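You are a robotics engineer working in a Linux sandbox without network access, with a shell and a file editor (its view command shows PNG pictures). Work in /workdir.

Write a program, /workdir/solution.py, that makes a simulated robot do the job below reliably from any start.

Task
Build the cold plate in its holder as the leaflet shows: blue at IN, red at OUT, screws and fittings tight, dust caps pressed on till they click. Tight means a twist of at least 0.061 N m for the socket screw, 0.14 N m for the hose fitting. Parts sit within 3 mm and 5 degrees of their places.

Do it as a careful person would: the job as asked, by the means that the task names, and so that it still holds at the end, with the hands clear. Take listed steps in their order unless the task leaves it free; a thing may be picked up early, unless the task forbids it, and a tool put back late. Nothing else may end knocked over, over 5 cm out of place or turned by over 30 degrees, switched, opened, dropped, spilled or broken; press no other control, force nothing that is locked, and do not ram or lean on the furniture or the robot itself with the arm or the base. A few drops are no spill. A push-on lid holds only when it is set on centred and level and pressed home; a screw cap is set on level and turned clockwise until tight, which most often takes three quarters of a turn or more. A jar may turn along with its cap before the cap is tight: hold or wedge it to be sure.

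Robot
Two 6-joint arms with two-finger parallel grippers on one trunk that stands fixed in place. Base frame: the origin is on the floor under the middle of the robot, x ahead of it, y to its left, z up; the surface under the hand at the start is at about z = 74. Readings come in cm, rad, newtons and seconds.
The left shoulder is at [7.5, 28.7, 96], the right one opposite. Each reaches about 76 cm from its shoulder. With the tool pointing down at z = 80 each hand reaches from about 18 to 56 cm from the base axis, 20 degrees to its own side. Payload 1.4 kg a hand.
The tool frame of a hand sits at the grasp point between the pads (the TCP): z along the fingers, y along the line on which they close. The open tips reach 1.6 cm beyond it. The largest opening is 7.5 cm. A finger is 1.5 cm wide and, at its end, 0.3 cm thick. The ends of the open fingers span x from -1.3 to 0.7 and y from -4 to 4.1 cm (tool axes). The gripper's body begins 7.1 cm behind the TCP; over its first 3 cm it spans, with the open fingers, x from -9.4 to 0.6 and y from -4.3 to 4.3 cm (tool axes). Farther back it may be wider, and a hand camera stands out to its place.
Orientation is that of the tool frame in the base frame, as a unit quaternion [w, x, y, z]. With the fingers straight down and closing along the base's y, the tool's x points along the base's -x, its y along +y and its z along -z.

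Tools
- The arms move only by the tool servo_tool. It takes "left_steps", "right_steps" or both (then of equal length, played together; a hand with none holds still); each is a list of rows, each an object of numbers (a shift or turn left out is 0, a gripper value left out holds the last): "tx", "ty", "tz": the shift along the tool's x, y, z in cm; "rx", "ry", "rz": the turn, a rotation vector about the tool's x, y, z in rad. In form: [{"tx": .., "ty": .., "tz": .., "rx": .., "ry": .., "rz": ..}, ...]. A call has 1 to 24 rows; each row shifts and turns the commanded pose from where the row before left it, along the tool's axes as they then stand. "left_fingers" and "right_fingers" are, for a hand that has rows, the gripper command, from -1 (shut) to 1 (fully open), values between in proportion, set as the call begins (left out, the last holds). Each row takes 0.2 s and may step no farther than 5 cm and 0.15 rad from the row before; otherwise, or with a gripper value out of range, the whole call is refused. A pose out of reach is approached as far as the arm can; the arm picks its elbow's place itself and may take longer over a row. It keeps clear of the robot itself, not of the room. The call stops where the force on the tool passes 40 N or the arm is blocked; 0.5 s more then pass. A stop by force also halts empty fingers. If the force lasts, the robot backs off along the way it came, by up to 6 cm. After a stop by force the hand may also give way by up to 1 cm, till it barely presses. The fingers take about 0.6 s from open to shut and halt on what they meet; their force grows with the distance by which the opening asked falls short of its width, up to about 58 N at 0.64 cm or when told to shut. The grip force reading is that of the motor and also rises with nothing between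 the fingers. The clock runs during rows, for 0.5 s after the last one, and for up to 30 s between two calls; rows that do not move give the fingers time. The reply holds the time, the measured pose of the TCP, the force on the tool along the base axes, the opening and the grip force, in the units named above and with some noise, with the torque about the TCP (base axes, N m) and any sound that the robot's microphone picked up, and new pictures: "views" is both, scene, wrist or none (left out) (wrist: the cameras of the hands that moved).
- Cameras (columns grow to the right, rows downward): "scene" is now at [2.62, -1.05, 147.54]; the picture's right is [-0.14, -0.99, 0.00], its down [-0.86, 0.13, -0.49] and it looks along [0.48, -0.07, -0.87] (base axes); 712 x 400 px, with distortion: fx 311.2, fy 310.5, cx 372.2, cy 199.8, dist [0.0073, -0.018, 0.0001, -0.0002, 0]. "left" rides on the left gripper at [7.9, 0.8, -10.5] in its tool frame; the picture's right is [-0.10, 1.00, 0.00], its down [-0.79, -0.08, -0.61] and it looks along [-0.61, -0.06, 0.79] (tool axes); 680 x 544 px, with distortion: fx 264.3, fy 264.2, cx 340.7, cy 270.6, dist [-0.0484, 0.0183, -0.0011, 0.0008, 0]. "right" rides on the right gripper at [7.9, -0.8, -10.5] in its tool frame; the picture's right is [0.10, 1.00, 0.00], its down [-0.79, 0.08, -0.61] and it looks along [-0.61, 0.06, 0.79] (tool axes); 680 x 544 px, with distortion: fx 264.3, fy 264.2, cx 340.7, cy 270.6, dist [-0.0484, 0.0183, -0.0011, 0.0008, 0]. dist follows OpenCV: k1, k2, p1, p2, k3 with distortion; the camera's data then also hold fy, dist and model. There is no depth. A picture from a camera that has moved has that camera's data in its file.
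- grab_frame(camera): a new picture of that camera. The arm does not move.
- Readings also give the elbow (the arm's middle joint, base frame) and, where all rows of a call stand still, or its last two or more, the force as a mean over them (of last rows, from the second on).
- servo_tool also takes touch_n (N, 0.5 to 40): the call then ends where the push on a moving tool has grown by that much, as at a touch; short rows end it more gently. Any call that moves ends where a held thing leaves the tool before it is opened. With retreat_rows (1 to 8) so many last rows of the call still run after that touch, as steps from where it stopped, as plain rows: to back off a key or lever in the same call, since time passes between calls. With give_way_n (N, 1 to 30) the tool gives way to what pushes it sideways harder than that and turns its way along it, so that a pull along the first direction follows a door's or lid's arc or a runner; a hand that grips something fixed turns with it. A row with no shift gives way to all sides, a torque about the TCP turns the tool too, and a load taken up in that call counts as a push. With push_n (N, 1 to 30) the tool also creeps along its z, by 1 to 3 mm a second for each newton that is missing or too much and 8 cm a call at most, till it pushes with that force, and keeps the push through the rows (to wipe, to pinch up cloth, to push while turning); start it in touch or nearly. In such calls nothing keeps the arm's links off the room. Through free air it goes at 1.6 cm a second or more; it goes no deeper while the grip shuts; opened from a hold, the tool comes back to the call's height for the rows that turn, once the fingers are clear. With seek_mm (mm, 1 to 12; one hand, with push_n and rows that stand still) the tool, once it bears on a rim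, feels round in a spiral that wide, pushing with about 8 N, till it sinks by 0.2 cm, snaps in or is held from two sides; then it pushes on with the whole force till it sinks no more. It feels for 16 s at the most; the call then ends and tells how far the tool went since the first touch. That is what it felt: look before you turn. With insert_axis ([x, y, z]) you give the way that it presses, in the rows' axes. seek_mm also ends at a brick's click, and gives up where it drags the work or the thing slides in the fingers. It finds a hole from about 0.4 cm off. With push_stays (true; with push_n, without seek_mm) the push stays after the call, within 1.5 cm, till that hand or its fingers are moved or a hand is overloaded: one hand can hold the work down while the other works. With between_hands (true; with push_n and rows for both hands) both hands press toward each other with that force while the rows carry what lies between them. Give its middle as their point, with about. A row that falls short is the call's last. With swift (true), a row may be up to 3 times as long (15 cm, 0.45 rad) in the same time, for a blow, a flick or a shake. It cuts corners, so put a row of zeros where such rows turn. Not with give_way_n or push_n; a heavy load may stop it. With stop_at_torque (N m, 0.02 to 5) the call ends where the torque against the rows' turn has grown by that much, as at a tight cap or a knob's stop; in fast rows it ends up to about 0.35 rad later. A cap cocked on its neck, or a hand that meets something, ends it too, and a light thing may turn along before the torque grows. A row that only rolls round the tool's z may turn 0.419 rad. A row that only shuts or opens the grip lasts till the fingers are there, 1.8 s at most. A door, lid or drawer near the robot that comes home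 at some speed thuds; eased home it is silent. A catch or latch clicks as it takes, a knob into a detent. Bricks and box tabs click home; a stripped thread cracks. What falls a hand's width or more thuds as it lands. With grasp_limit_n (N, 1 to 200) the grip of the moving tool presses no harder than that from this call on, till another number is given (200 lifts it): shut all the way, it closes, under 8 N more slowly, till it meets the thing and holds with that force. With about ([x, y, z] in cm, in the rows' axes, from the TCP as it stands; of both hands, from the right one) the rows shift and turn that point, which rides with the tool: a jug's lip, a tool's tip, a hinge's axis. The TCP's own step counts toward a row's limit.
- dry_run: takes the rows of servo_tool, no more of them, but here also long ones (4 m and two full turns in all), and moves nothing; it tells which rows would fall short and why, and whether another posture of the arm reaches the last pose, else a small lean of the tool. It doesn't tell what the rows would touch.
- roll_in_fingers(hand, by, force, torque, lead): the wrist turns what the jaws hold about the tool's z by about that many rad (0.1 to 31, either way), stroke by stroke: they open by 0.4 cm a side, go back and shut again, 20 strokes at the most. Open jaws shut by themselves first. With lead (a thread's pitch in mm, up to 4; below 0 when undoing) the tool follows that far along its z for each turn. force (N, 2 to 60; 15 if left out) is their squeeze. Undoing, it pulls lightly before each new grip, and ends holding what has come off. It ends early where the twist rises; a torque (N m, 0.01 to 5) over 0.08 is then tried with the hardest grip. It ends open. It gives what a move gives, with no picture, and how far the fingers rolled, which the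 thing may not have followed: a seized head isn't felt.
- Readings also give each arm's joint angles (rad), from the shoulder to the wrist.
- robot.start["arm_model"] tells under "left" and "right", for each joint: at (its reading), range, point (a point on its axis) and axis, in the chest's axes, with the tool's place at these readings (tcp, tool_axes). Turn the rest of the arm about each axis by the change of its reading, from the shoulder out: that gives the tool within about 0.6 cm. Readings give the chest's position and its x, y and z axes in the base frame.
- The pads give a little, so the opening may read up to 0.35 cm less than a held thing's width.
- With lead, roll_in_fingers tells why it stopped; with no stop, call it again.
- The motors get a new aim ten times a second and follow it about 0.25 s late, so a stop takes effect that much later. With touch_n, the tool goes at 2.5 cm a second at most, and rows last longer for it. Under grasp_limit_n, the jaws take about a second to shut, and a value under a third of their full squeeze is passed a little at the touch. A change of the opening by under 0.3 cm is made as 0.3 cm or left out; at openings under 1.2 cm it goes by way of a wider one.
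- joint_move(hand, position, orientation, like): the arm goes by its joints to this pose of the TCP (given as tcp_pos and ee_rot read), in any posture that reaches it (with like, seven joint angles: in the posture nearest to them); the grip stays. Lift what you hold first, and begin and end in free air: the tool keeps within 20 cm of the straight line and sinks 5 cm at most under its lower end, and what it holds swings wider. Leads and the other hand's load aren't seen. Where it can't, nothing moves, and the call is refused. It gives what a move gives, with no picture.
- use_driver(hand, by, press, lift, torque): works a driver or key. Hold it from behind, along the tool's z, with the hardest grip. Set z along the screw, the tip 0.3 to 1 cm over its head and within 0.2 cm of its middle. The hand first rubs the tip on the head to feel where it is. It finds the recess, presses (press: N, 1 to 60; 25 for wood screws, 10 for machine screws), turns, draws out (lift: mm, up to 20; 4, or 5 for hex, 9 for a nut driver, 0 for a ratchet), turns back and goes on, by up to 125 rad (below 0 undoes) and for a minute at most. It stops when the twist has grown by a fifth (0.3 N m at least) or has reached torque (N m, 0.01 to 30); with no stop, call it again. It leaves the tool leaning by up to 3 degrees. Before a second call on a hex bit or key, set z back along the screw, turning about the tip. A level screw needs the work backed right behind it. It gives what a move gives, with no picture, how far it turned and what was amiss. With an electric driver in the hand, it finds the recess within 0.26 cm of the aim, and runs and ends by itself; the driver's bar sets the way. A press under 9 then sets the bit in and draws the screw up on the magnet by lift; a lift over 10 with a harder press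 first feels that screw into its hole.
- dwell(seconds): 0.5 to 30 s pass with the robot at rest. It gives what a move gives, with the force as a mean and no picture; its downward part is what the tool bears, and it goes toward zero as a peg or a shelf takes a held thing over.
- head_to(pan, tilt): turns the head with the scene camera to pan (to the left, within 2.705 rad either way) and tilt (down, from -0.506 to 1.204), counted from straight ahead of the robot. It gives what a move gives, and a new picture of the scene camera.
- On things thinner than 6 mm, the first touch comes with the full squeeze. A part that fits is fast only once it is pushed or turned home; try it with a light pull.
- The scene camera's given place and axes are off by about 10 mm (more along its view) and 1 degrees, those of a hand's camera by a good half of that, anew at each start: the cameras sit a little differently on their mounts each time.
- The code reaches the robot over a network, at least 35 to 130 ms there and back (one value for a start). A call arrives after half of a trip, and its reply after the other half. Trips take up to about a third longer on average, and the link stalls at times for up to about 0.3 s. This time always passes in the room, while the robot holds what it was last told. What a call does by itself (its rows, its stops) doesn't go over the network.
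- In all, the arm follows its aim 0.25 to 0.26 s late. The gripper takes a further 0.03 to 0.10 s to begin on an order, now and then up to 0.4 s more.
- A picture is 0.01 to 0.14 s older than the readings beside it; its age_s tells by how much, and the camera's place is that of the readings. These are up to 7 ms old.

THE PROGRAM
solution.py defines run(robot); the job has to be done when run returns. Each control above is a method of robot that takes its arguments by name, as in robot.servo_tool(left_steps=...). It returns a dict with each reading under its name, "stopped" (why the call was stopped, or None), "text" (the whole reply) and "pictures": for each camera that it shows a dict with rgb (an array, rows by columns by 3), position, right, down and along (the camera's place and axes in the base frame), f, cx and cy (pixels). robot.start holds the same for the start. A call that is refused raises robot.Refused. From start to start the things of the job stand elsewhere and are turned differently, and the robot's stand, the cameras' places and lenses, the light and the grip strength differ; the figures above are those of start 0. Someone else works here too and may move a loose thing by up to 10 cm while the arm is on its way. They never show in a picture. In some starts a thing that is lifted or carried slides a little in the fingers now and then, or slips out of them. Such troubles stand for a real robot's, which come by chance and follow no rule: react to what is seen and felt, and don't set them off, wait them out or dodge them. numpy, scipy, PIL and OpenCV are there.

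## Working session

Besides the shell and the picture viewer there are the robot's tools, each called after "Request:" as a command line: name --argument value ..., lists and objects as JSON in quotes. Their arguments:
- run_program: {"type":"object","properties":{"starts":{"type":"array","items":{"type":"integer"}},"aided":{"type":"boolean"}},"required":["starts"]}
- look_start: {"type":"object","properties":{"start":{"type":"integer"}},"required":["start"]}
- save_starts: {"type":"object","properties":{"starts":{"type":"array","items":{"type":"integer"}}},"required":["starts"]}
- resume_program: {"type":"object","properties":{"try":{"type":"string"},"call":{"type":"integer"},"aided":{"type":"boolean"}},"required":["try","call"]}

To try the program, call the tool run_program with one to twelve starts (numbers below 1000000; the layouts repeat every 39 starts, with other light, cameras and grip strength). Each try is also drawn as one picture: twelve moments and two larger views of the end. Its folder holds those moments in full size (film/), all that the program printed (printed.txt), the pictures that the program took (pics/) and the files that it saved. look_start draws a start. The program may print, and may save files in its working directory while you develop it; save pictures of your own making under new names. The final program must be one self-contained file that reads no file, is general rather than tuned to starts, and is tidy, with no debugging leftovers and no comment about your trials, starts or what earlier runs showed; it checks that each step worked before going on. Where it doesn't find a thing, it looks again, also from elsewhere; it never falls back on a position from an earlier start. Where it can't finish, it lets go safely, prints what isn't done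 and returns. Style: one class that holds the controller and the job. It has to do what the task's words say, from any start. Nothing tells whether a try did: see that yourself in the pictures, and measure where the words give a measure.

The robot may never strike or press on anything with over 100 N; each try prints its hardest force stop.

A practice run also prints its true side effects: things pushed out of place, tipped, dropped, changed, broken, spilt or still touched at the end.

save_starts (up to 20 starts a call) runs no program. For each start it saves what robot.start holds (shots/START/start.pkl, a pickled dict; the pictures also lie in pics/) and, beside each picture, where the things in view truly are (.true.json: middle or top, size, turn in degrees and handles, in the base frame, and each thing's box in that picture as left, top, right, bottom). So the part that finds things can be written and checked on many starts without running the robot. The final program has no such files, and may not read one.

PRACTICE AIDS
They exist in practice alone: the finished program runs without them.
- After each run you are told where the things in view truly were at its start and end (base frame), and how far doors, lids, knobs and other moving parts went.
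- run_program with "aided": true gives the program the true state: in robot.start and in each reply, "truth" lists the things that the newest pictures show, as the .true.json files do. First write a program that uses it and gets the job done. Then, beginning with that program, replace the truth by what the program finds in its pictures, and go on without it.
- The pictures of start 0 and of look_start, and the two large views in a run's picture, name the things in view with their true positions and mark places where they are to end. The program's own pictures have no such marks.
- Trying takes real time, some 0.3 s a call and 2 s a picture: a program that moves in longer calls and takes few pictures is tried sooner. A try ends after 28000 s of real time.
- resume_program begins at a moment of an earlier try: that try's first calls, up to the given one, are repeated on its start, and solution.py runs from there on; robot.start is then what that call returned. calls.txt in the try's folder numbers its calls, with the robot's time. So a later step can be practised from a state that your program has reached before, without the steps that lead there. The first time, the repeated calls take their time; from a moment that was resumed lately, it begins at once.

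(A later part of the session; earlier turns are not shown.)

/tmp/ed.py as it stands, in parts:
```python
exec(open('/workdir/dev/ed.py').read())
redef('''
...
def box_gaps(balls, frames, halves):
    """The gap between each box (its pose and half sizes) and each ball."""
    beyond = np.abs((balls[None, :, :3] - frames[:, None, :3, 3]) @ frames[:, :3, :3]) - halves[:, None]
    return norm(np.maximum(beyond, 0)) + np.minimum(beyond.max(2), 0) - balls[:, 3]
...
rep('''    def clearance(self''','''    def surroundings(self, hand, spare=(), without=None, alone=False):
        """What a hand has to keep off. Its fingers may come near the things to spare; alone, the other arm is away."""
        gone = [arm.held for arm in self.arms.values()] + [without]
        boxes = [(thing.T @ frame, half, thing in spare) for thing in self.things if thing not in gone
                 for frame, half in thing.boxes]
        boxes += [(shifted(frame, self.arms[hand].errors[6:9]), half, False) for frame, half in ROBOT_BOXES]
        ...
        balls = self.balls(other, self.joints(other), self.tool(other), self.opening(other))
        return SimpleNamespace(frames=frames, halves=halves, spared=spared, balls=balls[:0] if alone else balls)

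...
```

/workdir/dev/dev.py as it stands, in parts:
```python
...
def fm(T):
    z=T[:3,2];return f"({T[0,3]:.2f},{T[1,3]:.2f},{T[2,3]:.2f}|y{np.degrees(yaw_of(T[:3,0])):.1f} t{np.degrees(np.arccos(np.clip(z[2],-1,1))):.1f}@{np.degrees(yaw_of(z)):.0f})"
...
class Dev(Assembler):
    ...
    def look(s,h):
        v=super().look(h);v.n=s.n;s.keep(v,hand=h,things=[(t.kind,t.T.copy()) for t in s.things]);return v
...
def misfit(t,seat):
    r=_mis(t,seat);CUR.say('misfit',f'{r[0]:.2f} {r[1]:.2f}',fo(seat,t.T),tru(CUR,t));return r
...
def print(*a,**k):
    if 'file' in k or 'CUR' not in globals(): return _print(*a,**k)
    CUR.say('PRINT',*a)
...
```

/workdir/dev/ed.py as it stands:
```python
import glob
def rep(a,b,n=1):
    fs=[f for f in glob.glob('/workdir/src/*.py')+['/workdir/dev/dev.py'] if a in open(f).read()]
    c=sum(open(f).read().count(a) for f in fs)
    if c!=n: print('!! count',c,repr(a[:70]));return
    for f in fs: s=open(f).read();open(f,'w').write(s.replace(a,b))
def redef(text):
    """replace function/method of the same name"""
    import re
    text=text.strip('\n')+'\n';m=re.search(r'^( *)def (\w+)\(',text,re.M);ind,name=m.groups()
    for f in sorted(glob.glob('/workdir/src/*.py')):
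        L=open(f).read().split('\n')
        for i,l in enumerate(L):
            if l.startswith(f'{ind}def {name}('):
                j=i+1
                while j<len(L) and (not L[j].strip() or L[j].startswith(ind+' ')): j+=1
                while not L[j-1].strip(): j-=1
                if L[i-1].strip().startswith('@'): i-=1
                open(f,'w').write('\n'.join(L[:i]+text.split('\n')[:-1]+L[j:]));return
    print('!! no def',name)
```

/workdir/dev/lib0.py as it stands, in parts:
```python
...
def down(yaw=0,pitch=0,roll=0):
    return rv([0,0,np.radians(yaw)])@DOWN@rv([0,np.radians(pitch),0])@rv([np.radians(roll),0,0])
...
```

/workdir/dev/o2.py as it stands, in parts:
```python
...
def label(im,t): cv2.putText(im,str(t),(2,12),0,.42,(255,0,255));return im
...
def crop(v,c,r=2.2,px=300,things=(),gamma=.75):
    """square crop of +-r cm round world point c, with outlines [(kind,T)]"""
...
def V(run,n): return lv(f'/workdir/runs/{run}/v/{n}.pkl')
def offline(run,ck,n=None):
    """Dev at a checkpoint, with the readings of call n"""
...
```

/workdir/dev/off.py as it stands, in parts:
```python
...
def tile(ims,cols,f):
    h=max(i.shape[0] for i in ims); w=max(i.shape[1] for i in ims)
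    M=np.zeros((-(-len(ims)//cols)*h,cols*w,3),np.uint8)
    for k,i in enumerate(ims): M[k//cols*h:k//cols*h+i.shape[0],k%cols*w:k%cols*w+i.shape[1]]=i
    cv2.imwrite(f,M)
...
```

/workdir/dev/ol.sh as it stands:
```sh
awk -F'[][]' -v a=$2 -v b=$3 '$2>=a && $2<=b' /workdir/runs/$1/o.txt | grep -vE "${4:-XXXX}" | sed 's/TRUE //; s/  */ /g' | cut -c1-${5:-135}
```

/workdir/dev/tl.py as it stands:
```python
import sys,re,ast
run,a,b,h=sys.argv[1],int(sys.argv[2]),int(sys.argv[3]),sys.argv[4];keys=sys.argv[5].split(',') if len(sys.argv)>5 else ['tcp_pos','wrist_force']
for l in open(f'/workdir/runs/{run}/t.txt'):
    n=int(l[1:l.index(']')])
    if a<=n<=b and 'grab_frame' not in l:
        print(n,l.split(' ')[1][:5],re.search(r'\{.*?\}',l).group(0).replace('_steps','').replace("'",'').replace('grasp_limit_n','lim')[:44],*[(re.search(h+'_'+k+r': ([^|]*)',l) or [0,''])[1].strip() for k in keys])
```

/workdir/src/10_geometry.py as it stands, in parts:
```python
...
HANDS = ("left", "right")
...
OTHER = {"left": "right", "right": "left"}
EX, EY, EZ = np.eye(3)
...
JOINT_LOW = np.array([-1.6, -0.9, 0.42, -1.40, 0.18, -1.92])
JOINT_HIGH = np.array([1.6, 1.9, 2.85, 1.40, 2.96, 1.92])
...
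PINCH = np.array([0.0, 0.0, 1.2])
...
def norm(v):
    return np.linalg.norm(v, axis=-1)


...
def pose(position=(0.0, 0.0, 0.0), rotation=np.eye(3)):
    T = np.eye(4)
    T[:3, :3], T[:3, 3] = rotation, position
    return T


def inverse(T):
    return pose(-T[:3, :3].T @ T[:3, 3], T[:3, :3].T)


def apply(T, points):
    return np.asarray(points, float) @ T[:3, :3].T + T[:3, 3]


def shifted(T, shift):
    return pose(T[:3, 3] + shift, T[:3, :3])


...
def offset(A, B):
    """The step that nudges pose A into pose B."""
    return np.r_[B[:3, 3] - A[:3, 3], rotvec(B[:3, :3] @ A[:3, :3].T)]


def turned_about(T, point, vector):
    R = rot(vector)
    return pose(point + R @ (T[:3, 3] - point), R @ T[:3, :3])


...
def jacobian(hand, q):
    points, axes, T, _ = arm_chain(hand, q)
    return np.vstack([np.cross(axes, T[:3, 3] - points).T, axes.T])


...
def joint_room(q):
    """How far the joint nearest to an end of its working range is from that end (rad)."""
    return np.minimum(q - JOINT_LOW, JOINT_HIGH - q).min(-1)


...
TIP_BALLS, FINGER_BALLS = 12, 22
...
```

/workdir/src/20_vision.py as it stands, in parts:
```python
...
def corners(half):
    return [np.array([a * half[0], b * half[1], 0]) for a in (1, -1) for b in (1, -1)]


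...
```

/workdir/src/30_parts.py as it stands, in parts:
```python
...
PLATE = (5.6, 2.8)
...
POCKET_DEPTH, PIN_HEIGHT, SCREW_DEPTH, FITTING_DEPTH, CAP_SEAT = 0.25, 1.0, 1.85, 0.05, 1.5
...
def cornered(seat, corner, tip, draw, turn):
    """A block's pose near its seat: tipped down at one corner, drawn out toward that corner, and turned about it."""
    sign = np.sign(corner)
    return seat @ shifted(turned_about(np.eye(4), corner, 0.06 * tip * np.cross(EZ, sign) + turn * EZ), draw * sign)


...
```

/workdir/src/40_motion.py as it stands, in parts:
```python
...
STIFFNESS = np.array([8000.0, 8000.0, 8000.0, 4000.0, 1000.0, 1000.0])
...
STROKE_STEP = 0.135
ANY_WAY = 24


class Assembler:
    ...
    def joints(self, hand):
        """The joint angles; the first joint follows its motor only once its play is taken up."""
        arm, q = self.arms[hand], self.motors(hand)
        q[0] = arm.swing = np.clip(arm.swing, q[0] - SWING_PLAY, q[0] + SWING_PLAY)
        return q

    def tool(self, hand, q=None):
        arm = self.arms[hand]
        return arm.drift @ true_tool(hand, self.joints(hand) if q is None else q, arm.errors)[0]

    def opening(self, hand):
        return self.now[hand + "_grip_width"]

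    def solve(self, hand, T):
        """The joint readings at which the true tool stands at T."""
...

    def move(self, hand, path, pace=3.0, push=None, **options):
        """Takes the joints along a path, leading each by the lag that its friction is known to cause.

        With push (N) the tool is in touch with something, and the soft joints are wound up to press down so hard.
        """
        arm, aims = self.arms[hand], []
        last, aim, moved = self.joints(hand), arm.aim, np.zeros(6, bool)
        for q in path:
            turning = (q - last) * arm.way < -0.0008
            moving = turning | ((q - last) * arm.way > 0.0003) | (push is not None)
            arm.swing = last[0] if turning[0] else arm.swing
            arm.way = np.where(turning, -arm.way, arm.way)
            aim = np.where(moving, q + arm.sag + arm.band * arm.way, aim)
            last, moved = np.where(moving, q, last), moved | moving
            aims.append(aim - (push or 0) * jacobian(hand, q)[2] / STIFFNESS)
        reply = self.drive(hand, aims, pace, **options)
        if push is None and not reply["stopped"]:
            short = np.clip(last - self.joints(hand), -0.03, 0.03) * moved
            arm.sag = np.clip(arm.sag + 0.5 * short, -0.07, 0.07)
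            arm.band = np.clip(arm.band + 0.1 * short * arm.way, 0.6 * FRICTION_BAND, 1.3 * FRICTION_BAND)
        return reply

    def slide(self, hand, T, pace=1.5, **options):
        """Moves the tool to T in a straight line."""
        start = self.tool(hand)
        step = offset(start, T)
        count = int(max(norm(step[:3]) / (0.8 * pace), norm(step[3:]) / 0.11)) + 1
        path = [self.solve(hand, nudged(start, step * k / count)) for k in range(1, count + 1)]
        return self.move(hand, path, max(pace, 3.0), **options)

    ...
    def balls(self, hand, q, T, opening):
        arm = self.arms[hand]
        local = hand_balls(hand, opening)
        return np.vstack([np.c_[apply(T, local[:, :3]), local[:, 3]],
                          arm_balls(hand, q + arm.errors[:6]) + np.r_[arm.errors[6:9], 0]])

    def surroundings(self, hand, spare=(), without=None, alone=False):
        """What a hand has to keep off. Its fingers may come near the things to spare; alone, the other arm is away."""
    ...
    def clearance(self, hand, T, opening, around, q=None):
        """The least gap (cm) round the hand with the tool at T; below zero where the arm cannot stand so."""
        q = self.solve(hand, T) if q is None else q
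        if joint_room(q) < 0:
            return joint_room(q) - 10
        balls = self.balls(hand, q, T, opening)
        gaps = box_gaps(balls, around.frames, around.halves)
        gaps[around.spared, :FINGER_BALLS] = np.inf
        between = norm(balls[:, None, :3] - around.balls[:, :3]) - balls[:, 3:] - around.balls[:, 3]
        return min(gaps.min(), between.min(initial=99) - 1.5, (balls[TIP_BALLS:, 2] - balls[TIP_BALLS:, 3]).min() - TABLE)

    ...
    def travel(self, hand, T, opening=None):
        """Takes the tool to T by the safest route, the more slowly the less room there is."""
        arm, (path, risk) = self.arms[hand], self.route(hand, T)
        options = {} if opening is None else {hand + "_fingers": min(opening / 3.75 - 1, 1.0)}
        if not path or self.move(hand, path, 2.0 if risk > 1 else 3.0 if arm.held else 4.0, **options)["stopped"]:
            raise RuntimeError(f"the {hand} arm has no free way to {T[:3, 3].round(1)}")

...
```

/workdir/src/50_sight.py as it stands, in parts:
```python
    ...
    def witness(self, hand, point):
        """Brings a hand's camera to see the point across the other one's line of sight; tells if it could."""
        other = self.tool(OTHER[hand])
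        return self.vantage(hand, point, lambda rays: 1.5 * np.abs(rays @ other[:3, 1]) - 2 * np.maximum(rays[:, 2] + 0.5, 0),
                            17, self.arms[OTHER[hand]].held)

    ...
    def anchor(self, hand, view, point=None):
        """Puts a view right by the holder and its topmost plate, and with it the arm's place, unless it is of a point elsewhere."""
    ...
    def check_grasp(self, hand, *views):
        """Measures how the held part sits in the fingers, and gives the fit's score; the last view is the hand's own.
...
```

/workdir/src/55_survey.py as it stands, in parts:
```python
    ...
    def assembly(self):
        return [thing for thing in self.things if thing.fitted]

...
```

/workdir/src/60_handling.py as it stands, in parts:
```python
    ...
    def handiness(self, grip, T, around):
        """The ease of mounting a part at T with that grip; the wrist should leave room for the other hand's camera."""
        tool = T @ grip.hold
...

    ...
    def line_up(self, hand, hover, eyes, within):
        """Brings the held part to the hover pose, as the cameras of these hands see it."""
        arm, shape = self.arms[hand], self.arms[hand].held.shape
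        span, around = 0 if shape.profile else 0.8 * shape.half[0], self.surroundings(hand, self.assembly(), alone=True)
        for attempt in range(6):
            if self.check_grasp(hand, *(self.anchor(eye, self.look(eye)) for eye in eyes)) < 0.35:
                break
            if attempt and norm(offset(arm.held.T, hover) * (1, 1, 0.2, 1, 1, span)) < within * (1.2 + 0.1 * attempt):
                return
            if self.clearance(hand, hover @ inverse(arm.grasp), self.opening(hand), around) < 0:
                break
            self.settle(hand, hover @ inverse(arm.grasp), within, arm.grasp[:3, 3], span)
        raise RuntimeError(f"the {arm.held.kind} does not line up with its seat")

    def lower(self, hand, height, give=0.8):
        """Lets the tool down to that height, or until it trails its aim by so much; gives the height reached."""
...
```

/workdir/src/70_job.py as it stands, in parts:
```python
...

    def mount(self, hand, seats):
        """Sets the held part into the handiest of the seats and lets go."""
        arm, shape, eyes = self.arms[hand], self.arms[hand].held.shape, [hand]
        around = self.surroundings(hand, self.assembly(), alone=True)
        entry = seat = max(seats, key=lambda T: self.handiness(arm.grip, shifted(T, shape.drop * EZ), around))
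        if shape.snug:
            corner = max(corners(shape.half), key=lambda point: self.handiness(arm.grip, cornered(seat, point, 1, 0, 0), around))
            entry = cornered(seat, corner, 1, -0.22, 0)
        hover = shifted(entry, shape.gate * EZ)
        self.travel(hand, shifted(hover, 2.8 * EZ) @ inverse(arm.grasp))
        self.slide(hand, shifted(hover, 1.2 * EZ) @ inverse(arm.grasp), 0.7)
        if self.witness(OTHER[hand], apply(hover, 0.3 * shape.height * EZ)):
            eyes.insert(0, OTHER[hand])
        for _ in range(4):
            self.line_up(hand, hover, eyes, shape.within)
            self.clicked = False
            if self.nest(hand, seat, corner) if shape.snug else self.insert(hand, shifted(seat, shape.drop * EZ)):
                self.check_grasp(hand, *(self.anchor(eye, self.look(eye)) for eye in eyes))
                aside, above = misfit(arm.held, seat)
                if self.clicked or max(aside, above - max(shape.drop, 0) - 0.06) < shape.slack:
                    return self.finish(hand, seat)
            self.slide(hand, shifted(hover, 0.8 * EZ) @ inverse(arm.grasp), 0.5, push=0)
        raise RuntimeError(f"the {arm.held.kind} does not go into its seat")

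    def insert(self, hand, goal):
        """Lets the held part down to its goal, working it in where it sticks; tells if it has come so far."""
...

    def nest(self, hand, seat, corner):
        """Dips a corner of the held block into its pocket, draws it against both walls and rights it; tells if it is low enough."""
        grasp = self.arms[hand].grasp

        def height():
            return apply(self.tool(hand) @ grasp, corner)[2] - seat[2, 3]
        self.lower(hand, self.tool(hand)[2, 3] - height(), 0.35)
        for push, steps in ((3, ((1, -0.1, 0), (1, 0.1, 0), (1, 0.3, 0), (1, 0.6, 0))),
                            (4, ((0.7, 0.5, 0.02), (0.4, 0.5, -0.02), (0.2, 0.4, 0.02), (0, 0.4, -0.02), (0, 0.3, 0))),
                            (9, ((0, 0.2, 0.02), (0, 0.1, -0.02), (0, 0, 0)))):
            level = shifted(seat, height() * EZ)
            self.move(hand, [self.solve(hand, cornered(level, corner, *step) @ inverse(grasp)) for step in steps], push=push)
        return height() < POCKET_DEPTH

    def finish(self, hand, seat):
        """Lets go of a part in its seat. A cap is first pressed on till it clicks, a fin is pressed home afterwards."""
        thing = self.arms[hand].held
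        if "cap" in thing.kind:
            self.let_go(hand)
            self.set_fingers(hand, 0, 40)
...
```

```bash
cd /workdir; cat > dev/ns.py <<'E'
import re,glob,sys,numpy as np,ast
from scipy.spatial.transform import Rotation as R
rows=[]
for d in sorted(glob.glob(f'runs/{sys.argv[1]}_start*')):
    T={int(l[1:l.index(']')]):l for l in open(d+'/t.txt')};C=[]
    for l in open(d+'/o.txt'):
        a=l.split()
        if len(a)<2: continue
        if a[1]=='plan' and 'NONE' not in l: kind=a[2];hand,way=re.search(r'(left|right) way(\d+)',l).groups()
        if a[1]=='grasp': g=re.search(r'\|y(\S+) t(\S+)@(-?\d+)',l).groups()
        if a[1]=='circle' and kind=='fin':
            if a[3]=='3': C=[];g0=g
            C.append((float(a[4][1:]),np.array(l.split('[')[2].split(']')[0].split(),float)))
            q=ast.literal_eval(re.search(hand+r'_ee_rot: ([^|]*)',T[int(a[0][1:-1])]).group(1).strip());M=R.from_quat(np.roll(q,-1)).as_matrix()
        if a[1]=='misfit' and len(C)==3:
            fw=np.cross(M[:,1],[0,0,1]);ta=np.radians(float(g0[2]));s=fw[:2]@[np.cos(ta),np.sin(ta)]>0;k=int(way)>=10
            m=re.search(r' t(\d+) z\[([\d.]+), ([\d.]+)\]',l)
            rows.append((bool(s),round(np.degrees(np.arccos(-M[2,2]))),C[0][1][int(k)],C[0][1][1-k],C[1][1][int(k)],C[1][1][1-k],C[0][0]-75.3,float(m.group(3))<76.85));C=[]
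A=np.array(rows,float);np.set_printoptions(precision=1,suppress=True,linewidth=200)
for s in (0,1):
  for lo,hi in ((0,20),(20,40),(40,60)):
    B=A[(A[:,0]==s)&(A[:,1]>=lo)&(A[:,1]<hi)]
    if len(B):print('fwd' if s else 'back',lo,len(B),'ok',B[:,7].sum(),'along',np.percentile(B[:,2],(10,50,90)),'side',np.percentile(B[:,3],(10,50,90)),'| along',np.percentile(B[:,4],(10,50,90)),'side',np.percentile(B[:,5],(10,50,90)),'z',np.percentile(B[:,6]*10,(10,50,90)))
E
python dev/ns.py 044
```

```text
back 0 13 ok 8.0 along [-1.3 -0.4  1.2] side [-2.1 -0.1  0.7] | along [-0.3  0.5  1.1] side [-1.5  0.7  1.4] z [0.  1.1 2. ]
back 20 30 ok 10.0 along [-1.3  0.1  1.2] side [-2.6  0.1  0.8] | along [0.2 0.9 1.4] side [-2.4  0.2  1.1] z [0.4 1.3 2.3]
back 40 6 ok 2.0 along [1.2 1.3 1.4] side [-3.1 -2.4  0.2] | along [1.2 1.6 3. ] side [-2.9 -1.6  1.6] z [-0.2  0.8  1.5]
fwd 0 1 ok 1.0 along [1.3 1.3 1.3] side [1.3 1.3 1.3] | along [0.8 0.8 0.8] side [0.6 0.6 0.6] z [0.6 0.6 0.6]
fwd 20 19 ok 4.0 along [-0.3  0.4  2.3] side [-3.4 -1.8 -0.6] | along [-0.4  0.9  2. ] side [-2.6 -0.7  0.9] z [-1.   0.1  1.7]
fwd 40 45 ok 1.0 along [-0.9  0.6  1.6] side [-3.8 -2.8 -1.3] | along [0.1 1.8 3.4] side [-3.  -1.8  1. ] z [-1.4 -0.1  2.5]
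```

```bash
cd /workdir && cat > /tmp/e.py <<'E'
exec(open('/workdir/dev/ed.py').read())
rep("def move(self, hand, path, pace=3.0, push=None, **options):","def move(self, hand, path, pace=3.0, push=None, shove=0, **options):")
rep('''wound up to press down so hard.
''','''wound up to press down so hard,
        and sideways with the force shove.
''')
rep("aims.append(aim - (push or 0) * jacobian(hand, q)[2] / STIFFNESS)","aims.append(aim + (shove - (push or 0) * EZ) @ jacobian(hand, q)[:3] / STIFFNESS)")
redef('''    def nest(self, hand, seat, corner):
        """Dips a corner of the held block into its pocket, shoves it to both walls and rights it; tells if it is low enough.

        The arm is softest along the line of the jaws, so the block goes that way first, while no wall rubs on it.
        """
        grasp = self.arms[hand].grasp
        along, across = sorted((seat[:3, :3] * np.sign(corner)).T[:2], key=lambda way: abs(way @ self.tool(hand)[:3, 1]))

        def height():
            return apply(self.tool(hand) @ grasp, corner)[2] - seat[2, 3]
        self.lower(hand, self.tool(hand)[2, 3] - height() + 0.05, 0.3)
        for push, shove, back, steps in ((1.5, 4.5 * across, INSET, [(1, 0)] * 2), (1.5, 2.5 * across + 3 * along, 0, [(1, 0)] * 2),
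                                         (5, 3 * across + 2 * along, 0, [(0.7, 0.02), (0.4, -0.02), (0.2, 0.02), (0, -0.02), (0, 0)]),
                                         (11, 0, 0, [(0, 0.02), (0, -0.02), (0, 0)])):
            level = shifted(seat, height() * EZ - back * along)
            self.move(hand, [self.solve(hand, cornered(level, corner, *step) @ inverse(grasp)) for step in steps],
                      push=push, shove=shove)
        return height() < POCKET_DEPTH
''')
redef('''def cornered(seat, corner, tip=1.0, turn=0.0):
    """A block's pose in its seat, but tipped down at one corner and turned about that."""
    return seat @ turned_about(np.eye(4), corner, 0.07 * tip * np.cross(EZ, np.sign(corner)) + turn * EZ)
''')
redef('''    def mount(self, hand, seats):
        """Sets the held part into the handiest of the seats and lets go. A snug one goes in by a corner near the wrist."""
        arm, shape, eyes = self.arms[hand], self.arms[hand].held.shape, [hand]
        around = self.surroundings(hand, self.assembly(), alone=True)
        seat = max(seats, key=lambda T: self.handiness(arm.grip, shifted(T, shape.drop * EZ), around))
        dips = sorted(corners(np.multiply(shape.half, shape.snug)),
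                      key=lambda point: point @ arm.grip.hold[:3, 2] - self.handiness(arm.grip, cornered(seat, point), around))
        hovers = [shifted(cornered(seat @ pose(-INSET * np.sign(corner)), corner), shape.gate * EZ) for corner in dips]
        self.travel(hand, shifted(hovers[0], 2.8 * EZ) @ inverse(arm.grasp))
        self.slide(hand, shifted(hovers[0], 1.2 * EZ) @ inverse(arm.grasp), 0.7)
        if self.witness(OTHER[hand], apply(hovers[0], 0.3 * shape.height * EZ)):
            eyes.insert(0, OTHER[hand])
        for k in (0, 1, 0, 1):
            self.line_up(hand, hovers[k], eyes, shape.within)
            self.clicked = False
            if self.nest(hand, seat, dips[k]) if shape.snug else self.insert(hand, shifted(seat, shape.drop * EZ)):
                self.check_grasp(hand, *(self.anchor(eye, self.look(eye)) for eye in eyes))
                aside, above = misfit(arm.held, seat)
                if self.clicked or max(aside, above - max(shape.drop, 0) - 0.11) < shape.slack:
                    return self.finish(hand, seat)
            self.slide(hand, shifted(self.tool(hand), (hovers[k][2, 3] + 0.8 - arm.held.T[2, 3]) * EZ), 0.5, push=0)
        raise RuntimeError(f"the {arm.held.kind} does not go into its seat")
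''')
rep("self.slide(hand, shifted(self.tool(hand), (hovers[k][2, 3] + 0.8 - arm.held.T[2, 3]) * EZ), 0.5, push=0)","self.slide(hand, shifted(seat, (shape.gate + 0.8) * EZ) @ inverse(arm.grasp), 0.5, push=0)")
rep("ANY_WAY = 24\n","ANY_WAY = 24\nINSET = 0.2\n")
E
python /tmp/e.py; bash dev/ol.sh 044_start88 113 154 "settle|lower" 140 | cut -c1-150; bash dev/ol.sh 044_start86 590 652 "lower" 140 | cut -c1-150
```

```text
[113] inspect screw True 1.05 s0.8 (37.34,1.12,74.23|y-1.4 t85.4@-2) d[ 1.12 0.58 -0.35] y-111.0 t85 z[73.7, 74.9]
[113] survey 8 views; missing ['blue fitting']
[113] plan base (51.89,24.20,74.35|y94.5 t0.9@-91) left way5 lean45 m6.84 f0.0 
[115] find True 0.96 (51.91,24.35,74.14|y94.4 t0.7@-95)
[118] find True 0.93 (51.90,24.45,74.10|y94.5 t0.8@-95)
[125] take True w5.6
[128] witness True (44.43,-7.47,84.59|y162.5 t140.5@-18)
[130] grasp 0.84 2 -0.8 0.1 0.9 0.1 -0.1 -0.0 (54.15,2.00,76.91|y89.8 t0.4@54) d[0.39 0.63 5.16] y-90.0 t1 z[76.8, 78.7]
[142] grasp 0.9 2 -1.0 0.1 0.1 0.1 -14.0 0.4 (54.13,2.12,76.16|y89.6 t14.0@89) d[-0.38 0.59 4.81] y-91.0 t14 z[74.8, 79.2]
[154] grasp 0.87 2 -1.2 -0.0 0.8 0.1 -13.6 -0.2 (54.23,2.04,76.16|y90.1 t13.9@91) d[-0.4 1.36 4.78] y-90.0 t14 z[74.8, 79.2]
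[154] PRINT Mishap: the base does not line up with its seat
[592] settle False 10 calls 3.4 -1.5 10.4 -0.6 -1.1 -0.1
[594] grasp 0.83 2 0.0 -0.0 -0.0 0.0 0.0 -0.1 (56.28,8.45,77.17|y88.7 t4.7@59) d[-0.11 -0.06 0.09] y-90.0 t5 z[77.0, 78.6]
[604] settle False 10 calls 2.8 -1.1 10.1 -0.4 -1.0 0.1
[606] grasp 0.84 2 -0.1 0.0 0.2 0.2 -0.1 0.1 (56.26,8.60,77.07|y88.7 t4.6@58) d[-0.8 0.55 0.03] y-90.0 t4 z[76.9, 78.5]
[616] settle False 10 calls 2.3 -1.3 9.7 -0.5 -0.9 0.0
[618] grasp 0.87 2 -0.0 0.0 0.1 -0.1 -0.1 0.0 (56.19,8.57,77.04|y88.8 t4.5@56) d[-1.17 0.81 0.38] y-90.0 t4 z[76.9, 78.5]
[628] settle False 10 calls 3.3 -2.3 10.9 -0.6 -1.0 -0.2
[630] grasp 0.84 2 0.0 -0.0 0.0 0.1 0.0 0.1 (56.25,8.40,77.15|y88.5 t4.8@57) d[-0.84 0.47 0.26] y-90.0 t5 z[77.0, 78.6]
[640] settle False 10 calls 2.9 -1.0 10.1 -0.4 -0.9 -0.1
[642] grasp 0.82 2 0.0 -0.0 -0.0 0.1 0.1 0.2 (56.24,8.53,77.12|y88.5 t4.6@54) d[-0.72 0.18 0.59] y-90.0 t5 z[77.0, 78.6]
[652] settle False 10 calls 4.1 -1.9 10.6 -0.6 -1.3 -0.0
[652] PRINT Mishap: the fin does not line up with its seat
```

```bash
cd /workdir && cat > /tmp/e.py <<'E'
exec(open('/workdir/dev/ed.py').read())
rep('''                break
            if attempt and norm(offset(arm.held.T, hover) *''','''                break
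            swing = offset(inverse(arm.grip.hold), arm.grasp)[4]
            if shape.half == PLATE and abs(swing) > 0.1:
                arm.grasp = turned_about(arm.grasp, PINCH, -swing * EY)
            if attempt and norm(offset(self.tool(hand) @ arm.grasp, hover) *''')
rep('''as the cameras of these hands see it."""''','''as the cameras of these hands see it.

        A plate that has swung in the fingers is left so: it swings back as it is set down.
        """''')
E
python /tmp/e.py; grep -n "^\[\(5[5-9]\|6[5-9]\|7[5-9]\).\] \(plan\|witness\)" runs/044_start86/o.txt | cut -c1-140; python dev/tl.py 044_start86 600 601 left; grep "^\[601\]" runs/044_start86/t.txt | tr '|' '\n' | grep "joint\|stop"; cat > /tmp/w.py <<'E'
exec(open('/workdir/dev/o2.py').read())
s=offline('044_start86',242,601)
B={h:s.balls(h,s.joints(h),s.tool(h),s.opening(h)) for h in HANDS}
D=norm(B['left'][:,None,:3]-B['right'][:,:3])-B['left'][:,3:]-B['right'][:,3];i,j=np.unravel_index(D.argmin(),D.shape);print(D.min(),i,j,B['left'][i],B['right'][j],len(D))
print(joint_room(s.joints('left')),s.joints('left'),JOINT_LOW,JOINT_HIGH)
a=s.surroundings('left');G=box_gaps(B['left'],a.frames,a.halves);G[:,:FINGER_BALLS]=9
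for k in np.argsort(G.min(1))[:3]:print(G[k].min(),G[k].argmin(),fm(a.frames[k]),a.halves[k])
E
python /tmp/w.py
```

```text
223:[567] plan fin (49.22,38.77,74.16|y148.7 t2.1@64) left way15 lean42 m6.26 f0.0 
230:[580] witness True (62.21,-3.18,85.83|y-124.8 t140.0@55)
247:[667] plan fin (49.62,38.93,74.25|y148.3 t1.1@114) left way5 lean16 m5.90 f0.0 
254:[684] witness True (42.37,3.63,91.58|y-159.2 t131.4@21)
271:[772] plan fin (50.38,38.73,74.27|y147.6 t1.3@-155) left way15 lean13 m5.73 f0.0 
278:[788] witness True (52.99,-1.11,84.11|y-108.1 t140.6@72)
600 servo {left: 4} [52.67, 8.9, 80.17] [-0.6, -0.1, 0.3]
601 servo {left: 4} [52.79, 8.8, 80.29] [-0.6, 0.9, 0.8]
 left_joint angles: [0.476, 0.688, 0.0, 1.778, -0.035, 1.833, 0.415] 
 right_joint angles: [0.445, 0.998, 0.0, 0.916, 0.548, 1.253, -0.445] 
 left joints allow a turn about the tool's z of: [2.443, -1.571] 
2.9495921257227318 52 26 [53.85  7.17 99.33  4.  ] [59.41  1.38 96.11  1.7 ] 60
1.071592623592705 [ 0.48  0.69  1.78 -0.03  1.83  0.42] [-1.6  -0.9   0.42 -1.4   0.18 -1.92] [1.6  1.9  2.85 1.4  2.96 1.92]
3.886306883901822 59 (10.19,29.87,99.69|y0.0 t0.0@0) [ 9.  8. 11.]
5.607390999566202 39 (43.40,5.08,74.92|y156.8 t92.5@-23) [0.98 0.98 0.53]
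5.891833974469055 39 (42.70,5.37,74.95|y156.8 t92.5@-23) [0.56 0.56 0.23]
```

```bash
cd /workdir && cat > /tmp/e.py <<'E'
exec(open('/workdir/dev/ed.py').read())
rep("between.min(initial=99) - 1.5","between.min(initial=99) - 2.5")
rep('''        return SimpleNamespace(frames=frames''','''        if self.arms[other].held:
            balls = np.vstack([balls, balls[FINGER_BALLS:] - (0, 0, 2.5, 0)])
        return SimpleNamespace(frames=frames''')
rep('''alone, the other arm is away."""''','''alone, the other arm is away.

        If the other hand holds a part, it needs room to let that down.
        """''')
E
python /tmp/e.py; bash dev/ol.sh 044_start89 700 735 "lower|settle|find" 150 | cut -c1-150; bash dev/ol.sh 044_start89 525 585 "settle|find|grasp" 150 | cut -c1-150;  bash dev/ol.sh 044_start78 710 793 "settle|find" 150 | cut -c1-150 | head -24
```

```text
[705] grasp 0.71 2 -0.4 -0.2 0.2 0.2 -0.5 -0.1 (56.29,-2.20,77.63|y0.8 t0.4@146) d[-0.24 -0.42 0.15] y164.0 t2 z[77.6, 80.3]
[711] grasp 0.8 2 -0.2 0.0 0.4 -0.0 -0.3 0.0 (56.28,-2.02,77.57|y1.0 t0.4@-147) d[-0.19 -0.1 -0.18] y164.0 t1 z[77.5, 80.3]
[716] grasp 0.77 2 -0.2 -0.1 0.2 0.1 -0.2 -0.1 (56.29,-2.16,77.76|y1.0 t0.2@151) d[-0.27 0.17 -0.07] y164.0 t1 z[77.7, 80.4]
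[720] grasp 0.67 2 0.2 0.0 -0.1 -0.0 0.4 0.0 (56.18,-2.23,76.59|y1.0 t0.5@19) d[-0.26 -0.09 -0.43] y164.0 t1 z[76.6, 79.3]
[720] misfit 0.13 1.09 -0.8 -1.1 10.9 -0.2 0.5 0.0 d[-0.26 -0.09 -0.43] y164.0 t1 z[76.6, 79.3]
[728] SEATED screw False [0.35, 0.38, 0.32, 0.32] d[ 0.07 -0.1 2.5 ] y161.0 t9 z[75.7, 78.5]
[732] inspect screw False 0.43 s0.9 (56.25,-2.13,75.50|y1.0 t0.0@0) d[ 0.07 -0.1 2.5 ] y161.0 t9 z[75.7, 78.5]
[525] witness True (43.61,11.55,85.79|y-158.6 t140.5@22)
[540] lower 0.40 3 calls
[557] lower 0.34 3 calls
[569] lower 0.38 3 calls
[584] lower 0.36 3 calls
[585] PRINT Mishap: the gasket does not go into its seat
[717] grasp 0.76 2 0.1 0.0 0.1 -0.0 -0.1 -0.0 (49.97,-0.50,81.01|y103.3 t0.4@-173) d[0.07 0.55 0.91] y-61.0 t0 z[81.0, 83.1]
[727] grasp 0.74 2 0.0 0.0 0.1 -0.0 0.0 -0.0 (49.92,-0.62,80.85|y103.2 t0.3@-141) d[0.49 0.78 0.48] y-61.0 t0 z[80.9, 82.9]
[730] lower 0.94 3 calls
[731] circle 0.1 2 z80.23 [-1.8, 0.2, 1.4]
[732] circle 0.2 3 z80.23 [1.9, -0.6, 2.3]
[733] circle 0.3 4 z80.22 [4.8, -0.3, 3.3]
[736] grasp 0.78 2 -0.0 0.0 0.2 -0.0 -0.1 -0.0 (49.89,-0.73,81.21|y103.3 t0.5@41) d[-0.4 0.74 0.87] y-61.0 t1 z[81.2, 83.3]
[746] grasp 0.74 2 0.2 0.0 -0.3 -0.0 -0.3 -0.0 (49.96,-0.60,80.89|y103.1 t0.2@113) d[-0.01 0.51 1.11] y-61.0 t0 z[80.9, 83.0]
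[749] lower 0.93 3 calls
[750] circle 0.1 2 z80.31 [4.8, -0.9, 3.4]
[751] circle 0.2 3 z80.30 [5.2, -0.8, 2.4]
[752] circle 0.3 4 z80.26 [5.7, 0.3, 1.6]
[755] grasp 0.78 2 0.0 0.0 0.4 -0.0 0.1 -0.0 (49.54,-0.65,81.02|y103.1 t1.4@8) d[-0.05 0.1 0.77] y-61.0 t2 z[81.0, 83.1]
[760] grasp 0.7 2 0.2 0.0 -0.7 -0.0 -0.3 -0.0 (50.01,-0.63,80.92|y103.3 t0.4@162) d[-0.47 0.75 0.81] y-61.0 t0 z[81.0, 83.0]
[766] grasp 0.76 2 -0.1 0.0 0.4 -0.0 -0.0 -0.0 (49.94,-0.70,80.66|y103.1 t0.2@7) d[0.18 0.55 0.38] y-61.0 t0 z[80.7, 82.8]
[769] lower 1.00 3 calls
[770] circle 0.1 2 z80.31 [2.3, -0.6, 0.7]
[771] circle 0.2 3 z80.33 [6.4, -0.2, 1.8]
[772] circle 0.3 4 z80.27 [3.8, -0.3, 2.6]
[775] grasp 0.77 2 -0.3 -0.0 0.4 -0.0 0.0 -0.0 (49.58,-0.71,81.07|y103.0 t1.4@17) d[-0.41 -0.37 0.27] y-61.0 t2 z[81.1, 83.2]
[779] grasp 0.67 2 0.2 0.0 -0.6 -0.0 -0.3 -0.0 (50.01,-0.67,81.00|y103.0 t0.6@147) d[-0.43 0.15 0.96] y-61.0 t1 z[81.0, 83.1]
[786] grasp 0.75 2 0.0 0.0 0.1 -0.0 0.1 -0.0 (49.92,-0.69,80.67|y103.0 t0.2@-43) d[-0.67 0.5 0.28] y-61.0 t1 z[80.7, 82.8]
[789] lower 1.03 3 calls
[790] circle 0.1 2 z80.37 [4.3, 0.8, 2.3]
```

```bash
cd /workdir && bash dev/ol.sh 044_start89 510 558 "settle" 150 | cut -c1-150; grep -h "SEATED" runs/044_start*/o.txt | grep "screw\|fitting\|cap" | sed 's/TRUE//; s/SEATED//' | awk '{$1="";print}' | sed 's/ y[-0-9.]* / /' | cut -c1-100; cat > /tmp/w.py <<'E'
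exec(open('/workdir/dev/o2.py').read())
ims=[]
for r,ns,kind,rr in (('044_start89',(726,728),'screw',1.6),('044_start78',(726,727),'blue cap',2.6),('044_start89',(536,537),'gasket',6.3)):
  cks=sorted(int(os.path.basename(f)[3:-4]) for f in glob.glob(f'runs/{r}/ck_*'))
  for n in ns:
    s=offline(r,max(c for c in cks if c<n));v=V(r,n);s.anchor(v.hand,v);v2=V(r,ns[1])
    T=min((T for k,T in v2.things if k==kind),key=lambda T:norm(T[:3,3]-s.holder.T[:3,3]))
    ims.append(label(crop(v,apply(T,EZ*(2.2 if kind=='screw' else 0)),rr,400,[(kind,T)]+[(t.kind,t.T) for t in s.assembly() if 'blue' in t.kind]),n))
tile(ims,3,'/tmp/a.png')
E
python /tmp/w.py
```

```text
[513] find True 0.53 (41.91,20.58,75.57|y91.2 t0.3@-170)
[517] find True 0.74 (41.68,20.44,75.61|y91.1 t0.2@-18)
[519] lower -0.14 1 calls
[522] take True w5.56
[525] witness True (43.61,11.55,85.79|y-158.6 t140.5@22)
[527] grasp 0.66 2 -0.8 -0.2 0.3 -0.3 -0.4 -0.1 (54.07,2.75,77.72|y91.2 t0.7@-36) d[-0.04 -0.28 0.85] y-90.0 t1 z[77.7, 78.0]
[534] grasp 0.71 2 -0.1 0.0 0.1 -0.1 0.0 0.0 (54.14,2.74,76.60|y91.1 t0.1@174) d[ 0.3 -0.19 0.95] y-90.0 t0 z[76.7, 76.9]
[537] grasp 0.71 2 0.1 -0.0 -0.1 -0.0 0.0 0.0 (54.18,2.62,76.68|y91.0 t0.2@43) d[-0.11 0.02 0.24] y-90.0 t0 z[76.7, 77.0]
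[540] lower 0.40 3 calls
[543] grasp 0.71 2 -0.0 -0.0 0.1 -0.1 0.0 0.1 (54.14,2.70,77.26|y90.9 t0.5@-21) d[0.28 0.2 0.4 ] y-90.0 t0 z[77.3, 77.5]
[549] grasp 0.73 2 -0.1 -0.0 0.1 0.0 0.0 0.0 (54.22,2.70,76.94|y90.9 t0.1@144) d[ 0.49 -0.74 0.57] y-90.0 t0 z[77.0, 77.2]
[554] grasp 0.71 2 0.1 0.1 -0.2 0.1 -0.0 0.0 (54.11,2.69,76.60|y91.0 t0.1@-146) d[ 0.58 -0.63 0.98] y-90.0 t0 z[76.7, 76.9]
[557] lower 0.34 3 calls
 screw True [0.52, 0.31, 0.3, 0.3] d[-1.08 0.29 2.5 ] t9 z[75.7, 78.5]
 screw True [0.69, 0.47, 0.39, 0.47] d[-0.03 0.31 0.5 ] t0 z[75.5, 78.2]
 screw True [0.5, 0.45, 0.47, 0.43] d[-1.08 0.31 2.5 ] t7 z[75.7, 78.5]
 screw True [0.54, 0.4, 0.34, 0.35] d[-0.03 0.29 0.5 ] t0 z[75.5, 78.2]
 blue fitting True [0.6, 0.6, 0.38, 0.61] d[0.96 0.3 0. ] t0 z[77.3, 80.5]
 red fitting True [0.65, 0.64, 0.42, 0.65] d[0.93 0.3 0. ] t0 z[77.3, 80.5]
 screw True [0.71, 0.37, 0.34, 0.28] d[-0.71 0.05 0.5 ] t0 z[75.5, 78.2]
 screw True [0.58, 0.41, 0.46, 0.46] d[-0.74 0.04 0.5 ] t0 z[75.5, 78.2]
 screw True [0.7, 0.47, 0.42, 0.41] d[-0.71 0.04 0.5 ] t0 z[75.5, 78.2]
 screw True [0.54, 0.35, 0.31, 0.2] d[-0.74 0.05 0.5 ] t0 z[75.5, 78.2]
 blue fitting True [0.63, 0.6, 0.39, 0.65] d[-0.74 0.04 0. ] t0 z[77.3, 80.5]
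 red fitting True [0.66, 0.63, 0.37, 0.66] d[0.28 0.04 0. ] t0 z[77.3, 80.5]
 screw True [0.57, 0.46, 0.41, 0.4] d[ 0.12 -0.09 0.5 ] t0 z[75.5, 78.2]
 screw True [0.53, 0.42, 0.38, 0.4] d[ 0.03 -0.12 0.5 ] t0 z[75.5, 78.2]
 screw True [0.71, 0.48, 0.41, 0.38] d[ 0.12 -0.12 0.5 ] t0 z[75.5, 78.2]
 screw True [0.57, 0.43, 0.3, 0.28] d[ 0.03 -0.09 0.5 ] t0 z[75.5, 78.2]
 blue fitting True [0.65, 0.65, 0.35, 0.66] d[1.05 0.9 0. ] t0 z[77.3, 80.5]
 red fitting True [0.65, 0.63, 0.43, 0.67] d[ 0.1 -0.1 0. ] t0 z[77.3, 80.5]
 screw True [0.68, 0.42, 0.38, 0.28] d[0.2 0.03 0.5 ] t0 z[75.5, 78.2]
 screw True [0.66, 0.55, 0.56, 0.44] d[0.2 0.03 0.5 ] t0 z[75.5, 78.2]
 screw True [0.65, 0.42, 0.49, 0.34] d[0.2 0.03 0.5 ] t0 z[75.5, 78.2]
 screw False [0.28, 0.25, 0.26, 0.28] d[-39.8 0.03 0.5 ] t0 z[75.5, 78.2]
 screw True [0.63, 0.39, 0.39, 0.4] d[0.2 0.03 0.5 ] t0 z[75.5, 78.2]
 blue fitting True [0.64, 0.62, 0.38, 0.64] d[-0.8 1.03 0. ] t0 z[77.3, 80.5]
 red fitting True [0.63, 0.61, 0.36, 0.64] d[1.2 1.03 0. ] t0 z[77.3, 80.5]
 screw True [0.5, 0.34, 0.33, 0.27] d[0.54 0.31 0.5 ] t0 z[75.5, 78.2]
 screw True [0.63, 0.38, 0.4, 0.39] d[0.48 0.29 0.5 ] t0 z[75.5, 78.2]
 screw True [0.64, 0.35, 0.34, 0.31] d[0.54 0.29 0.5 ] t0 z[75.5, 78.2]
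 screw False [0.35, 0.38, 0.32, 0.32] d[ 0.07 -0.1 2.5 ] t9 z[75.7, 78.5]
```

View /tmp/a.png

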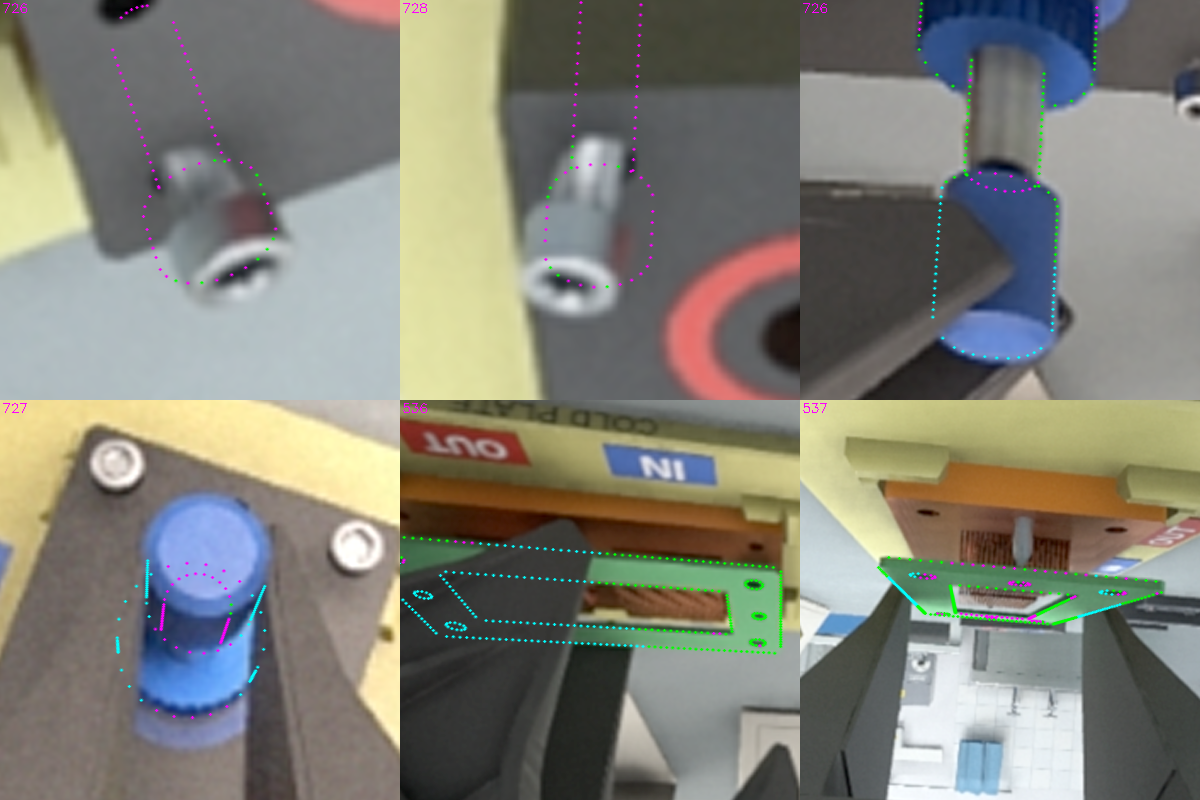

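```bash
cd /workdir; for s in 103 106 107; do awk '/plan .* cap/{f=1} f&&/witness/{g=1} /plan/{g=0} g&&/lower|circle|misfit|press|TEXT|SEATED/' runs/044_start$s/o.txt | cut -c1-130; done; bash dev/ol.sh 044_start81 722 798 "settle" 150 | grep -v "grasp\|lower" | cut -c1-150
```

```text
[903] lower 0.04 3 calls
[905] misfit 0.03 0.52 -0.3 0.0 5.2 -0.2 0.8 -0.3 TRUE d[1.15 0.26 0.78] y-153.0 t4 z[79.3, 81.5]
[911] TEXT ['heard: snap'] ['heard']
[912] press 6 True
[938] lower -0.07 3 calls
[940] misfit 0.07 0.52 -0.6 0.1 5.2 0.1 -0.6 0.1 TRUE d[ 0.63  0.2  -0.17] y-89.0 t0 z[79.3, 81.4]
[921] lower -0.15 4 calls
[923] misfit 0.08 0.36 0.1 0.7 3.6 0.3 -0.3 -0.1 TRUE d[-1.81 -0.65  0.39] y-180.0 t0 z[79.1, 81.2]
[927] TEXT ['heard: snap'] ['heard']
[928] press 4 True
[815] lower 0.04 3 calls
[817] misfit 0.04 0.51 -0.3 0.3 5.1 1.3 -0.2 0.0 TRUE d[ 0.35 -0.18  0.9 ] y89.0 t1 z[79.3, 81.4]
[821] TEXT ['heard: snap'] ['heard']
[822] press 4 True
[855] lower -0.02 3 calls
[857] misfit 0.03 0.49 -0.1 -0.1 4.9 0.1 -0.6 -0.0 TRUE d[ 0.34 -0.03  0.15] y-179.0 t1 z[79.2, 81.3]
    self.press(hand, thing.shape.press)
  File "solution.py", line 1544, in press
[724] misfit 0.01 -0.04 0.1 0.1 -0.4 -0.1 0.0 0.0 d[0.4 0.17 0.9 ] y-131.0 t0 z[75.5, 78.2]
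[724] SEATED screw True [0.63, 0.38, 0.4, 0.39] d[0.48 0.29 0.5 ] y-131.0 t0 z[75.5, 78.2]
[724] CHECKPOINT screw
[724] plan screw (26.20,-25.84,74.29|y-133.8 t85.0@-134) right way8 lean-7 m3.30 f2.2 VIA (44.08,-29.13,74.22|y-104.8 t85.4@-105)
[728] find True 0.50 (26.53,-26.33,74.31|y-133.3 t85.0@-133)
[731] find True 0.59 (26.75,-26.25,74.31|y-133.1 t85.0@-133)
[738] STOPPED stopped in row 1 (right hand): the force on the tool passed its limit at 40 N (the readings are from after the stop); the commanded pose
[741] take True w0.8
[751] inspect screw True 0.95 s0.2 (44.86,-28.72,74.20|y-119.5 t84.6@-119) d[-0.35 2.94 -0.23] y-27.0 t85 z[73.7, 74.9]
[751] plan screw (44.86,-28.72,74.20|y-119.5 t84.6@-119) right way5 lean30 m6.68 f0.0 
[753] find True 0.60 (45.04,-28.52,74.20|y-119.7 t84.6@-120)
[756] find True 0.66 (45.12,-28.49,74.36|y-119.4 t84.6@-119)
[763] take True w0.68
[767] witness True (35.02,1.08,83.17|y-161.5 t158.0@18)
[784] misfit 0.07 1.19 -0.7 -0.2 11.9 -0.4 -0.1 -0.1 d[0.23 0.36 0.58] y150.0 t2 z[76.7, 79.5]
[792] misfit 0.01 -0.02 -0.0 0.0 -0.2 -0.1 0.0 0.0 d[0.57 0.25 0.74] y156.0 t0 z[75.5, 78.2]
[792] SEATED screw True [0.64, 0.35, 0.34, 0.31] d[0.54 0.29 0.5 ] y156.0 t0 z[75.5, 78.2]
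[792] CHECKPOINT screw
[792] plan screw (29.50,-27.33,74.19|y-104.0 t85.8@-103) right way0 lean-36 m5.45 f0.0 
[792] PRINT Mishap: the right arm has no free way to [ 28.8 -30.1 79. ]
[798] inspect screw True 1.07 s0.8 (29.50,-27.35,74.37|y-104.0 t85.1@-104) d[-0.03 2.09 -1.83] y148.0 t85 z[73.7, 74.9]
[798] plan screw (29.50,-27.35,74.37|y-104.0 t85.1@-104) right way0 lean-36 m4.33 f0.0 
[798] PRINT Mishap: the right arm has no free way to [ 28.8 -30.1 79.2]
```

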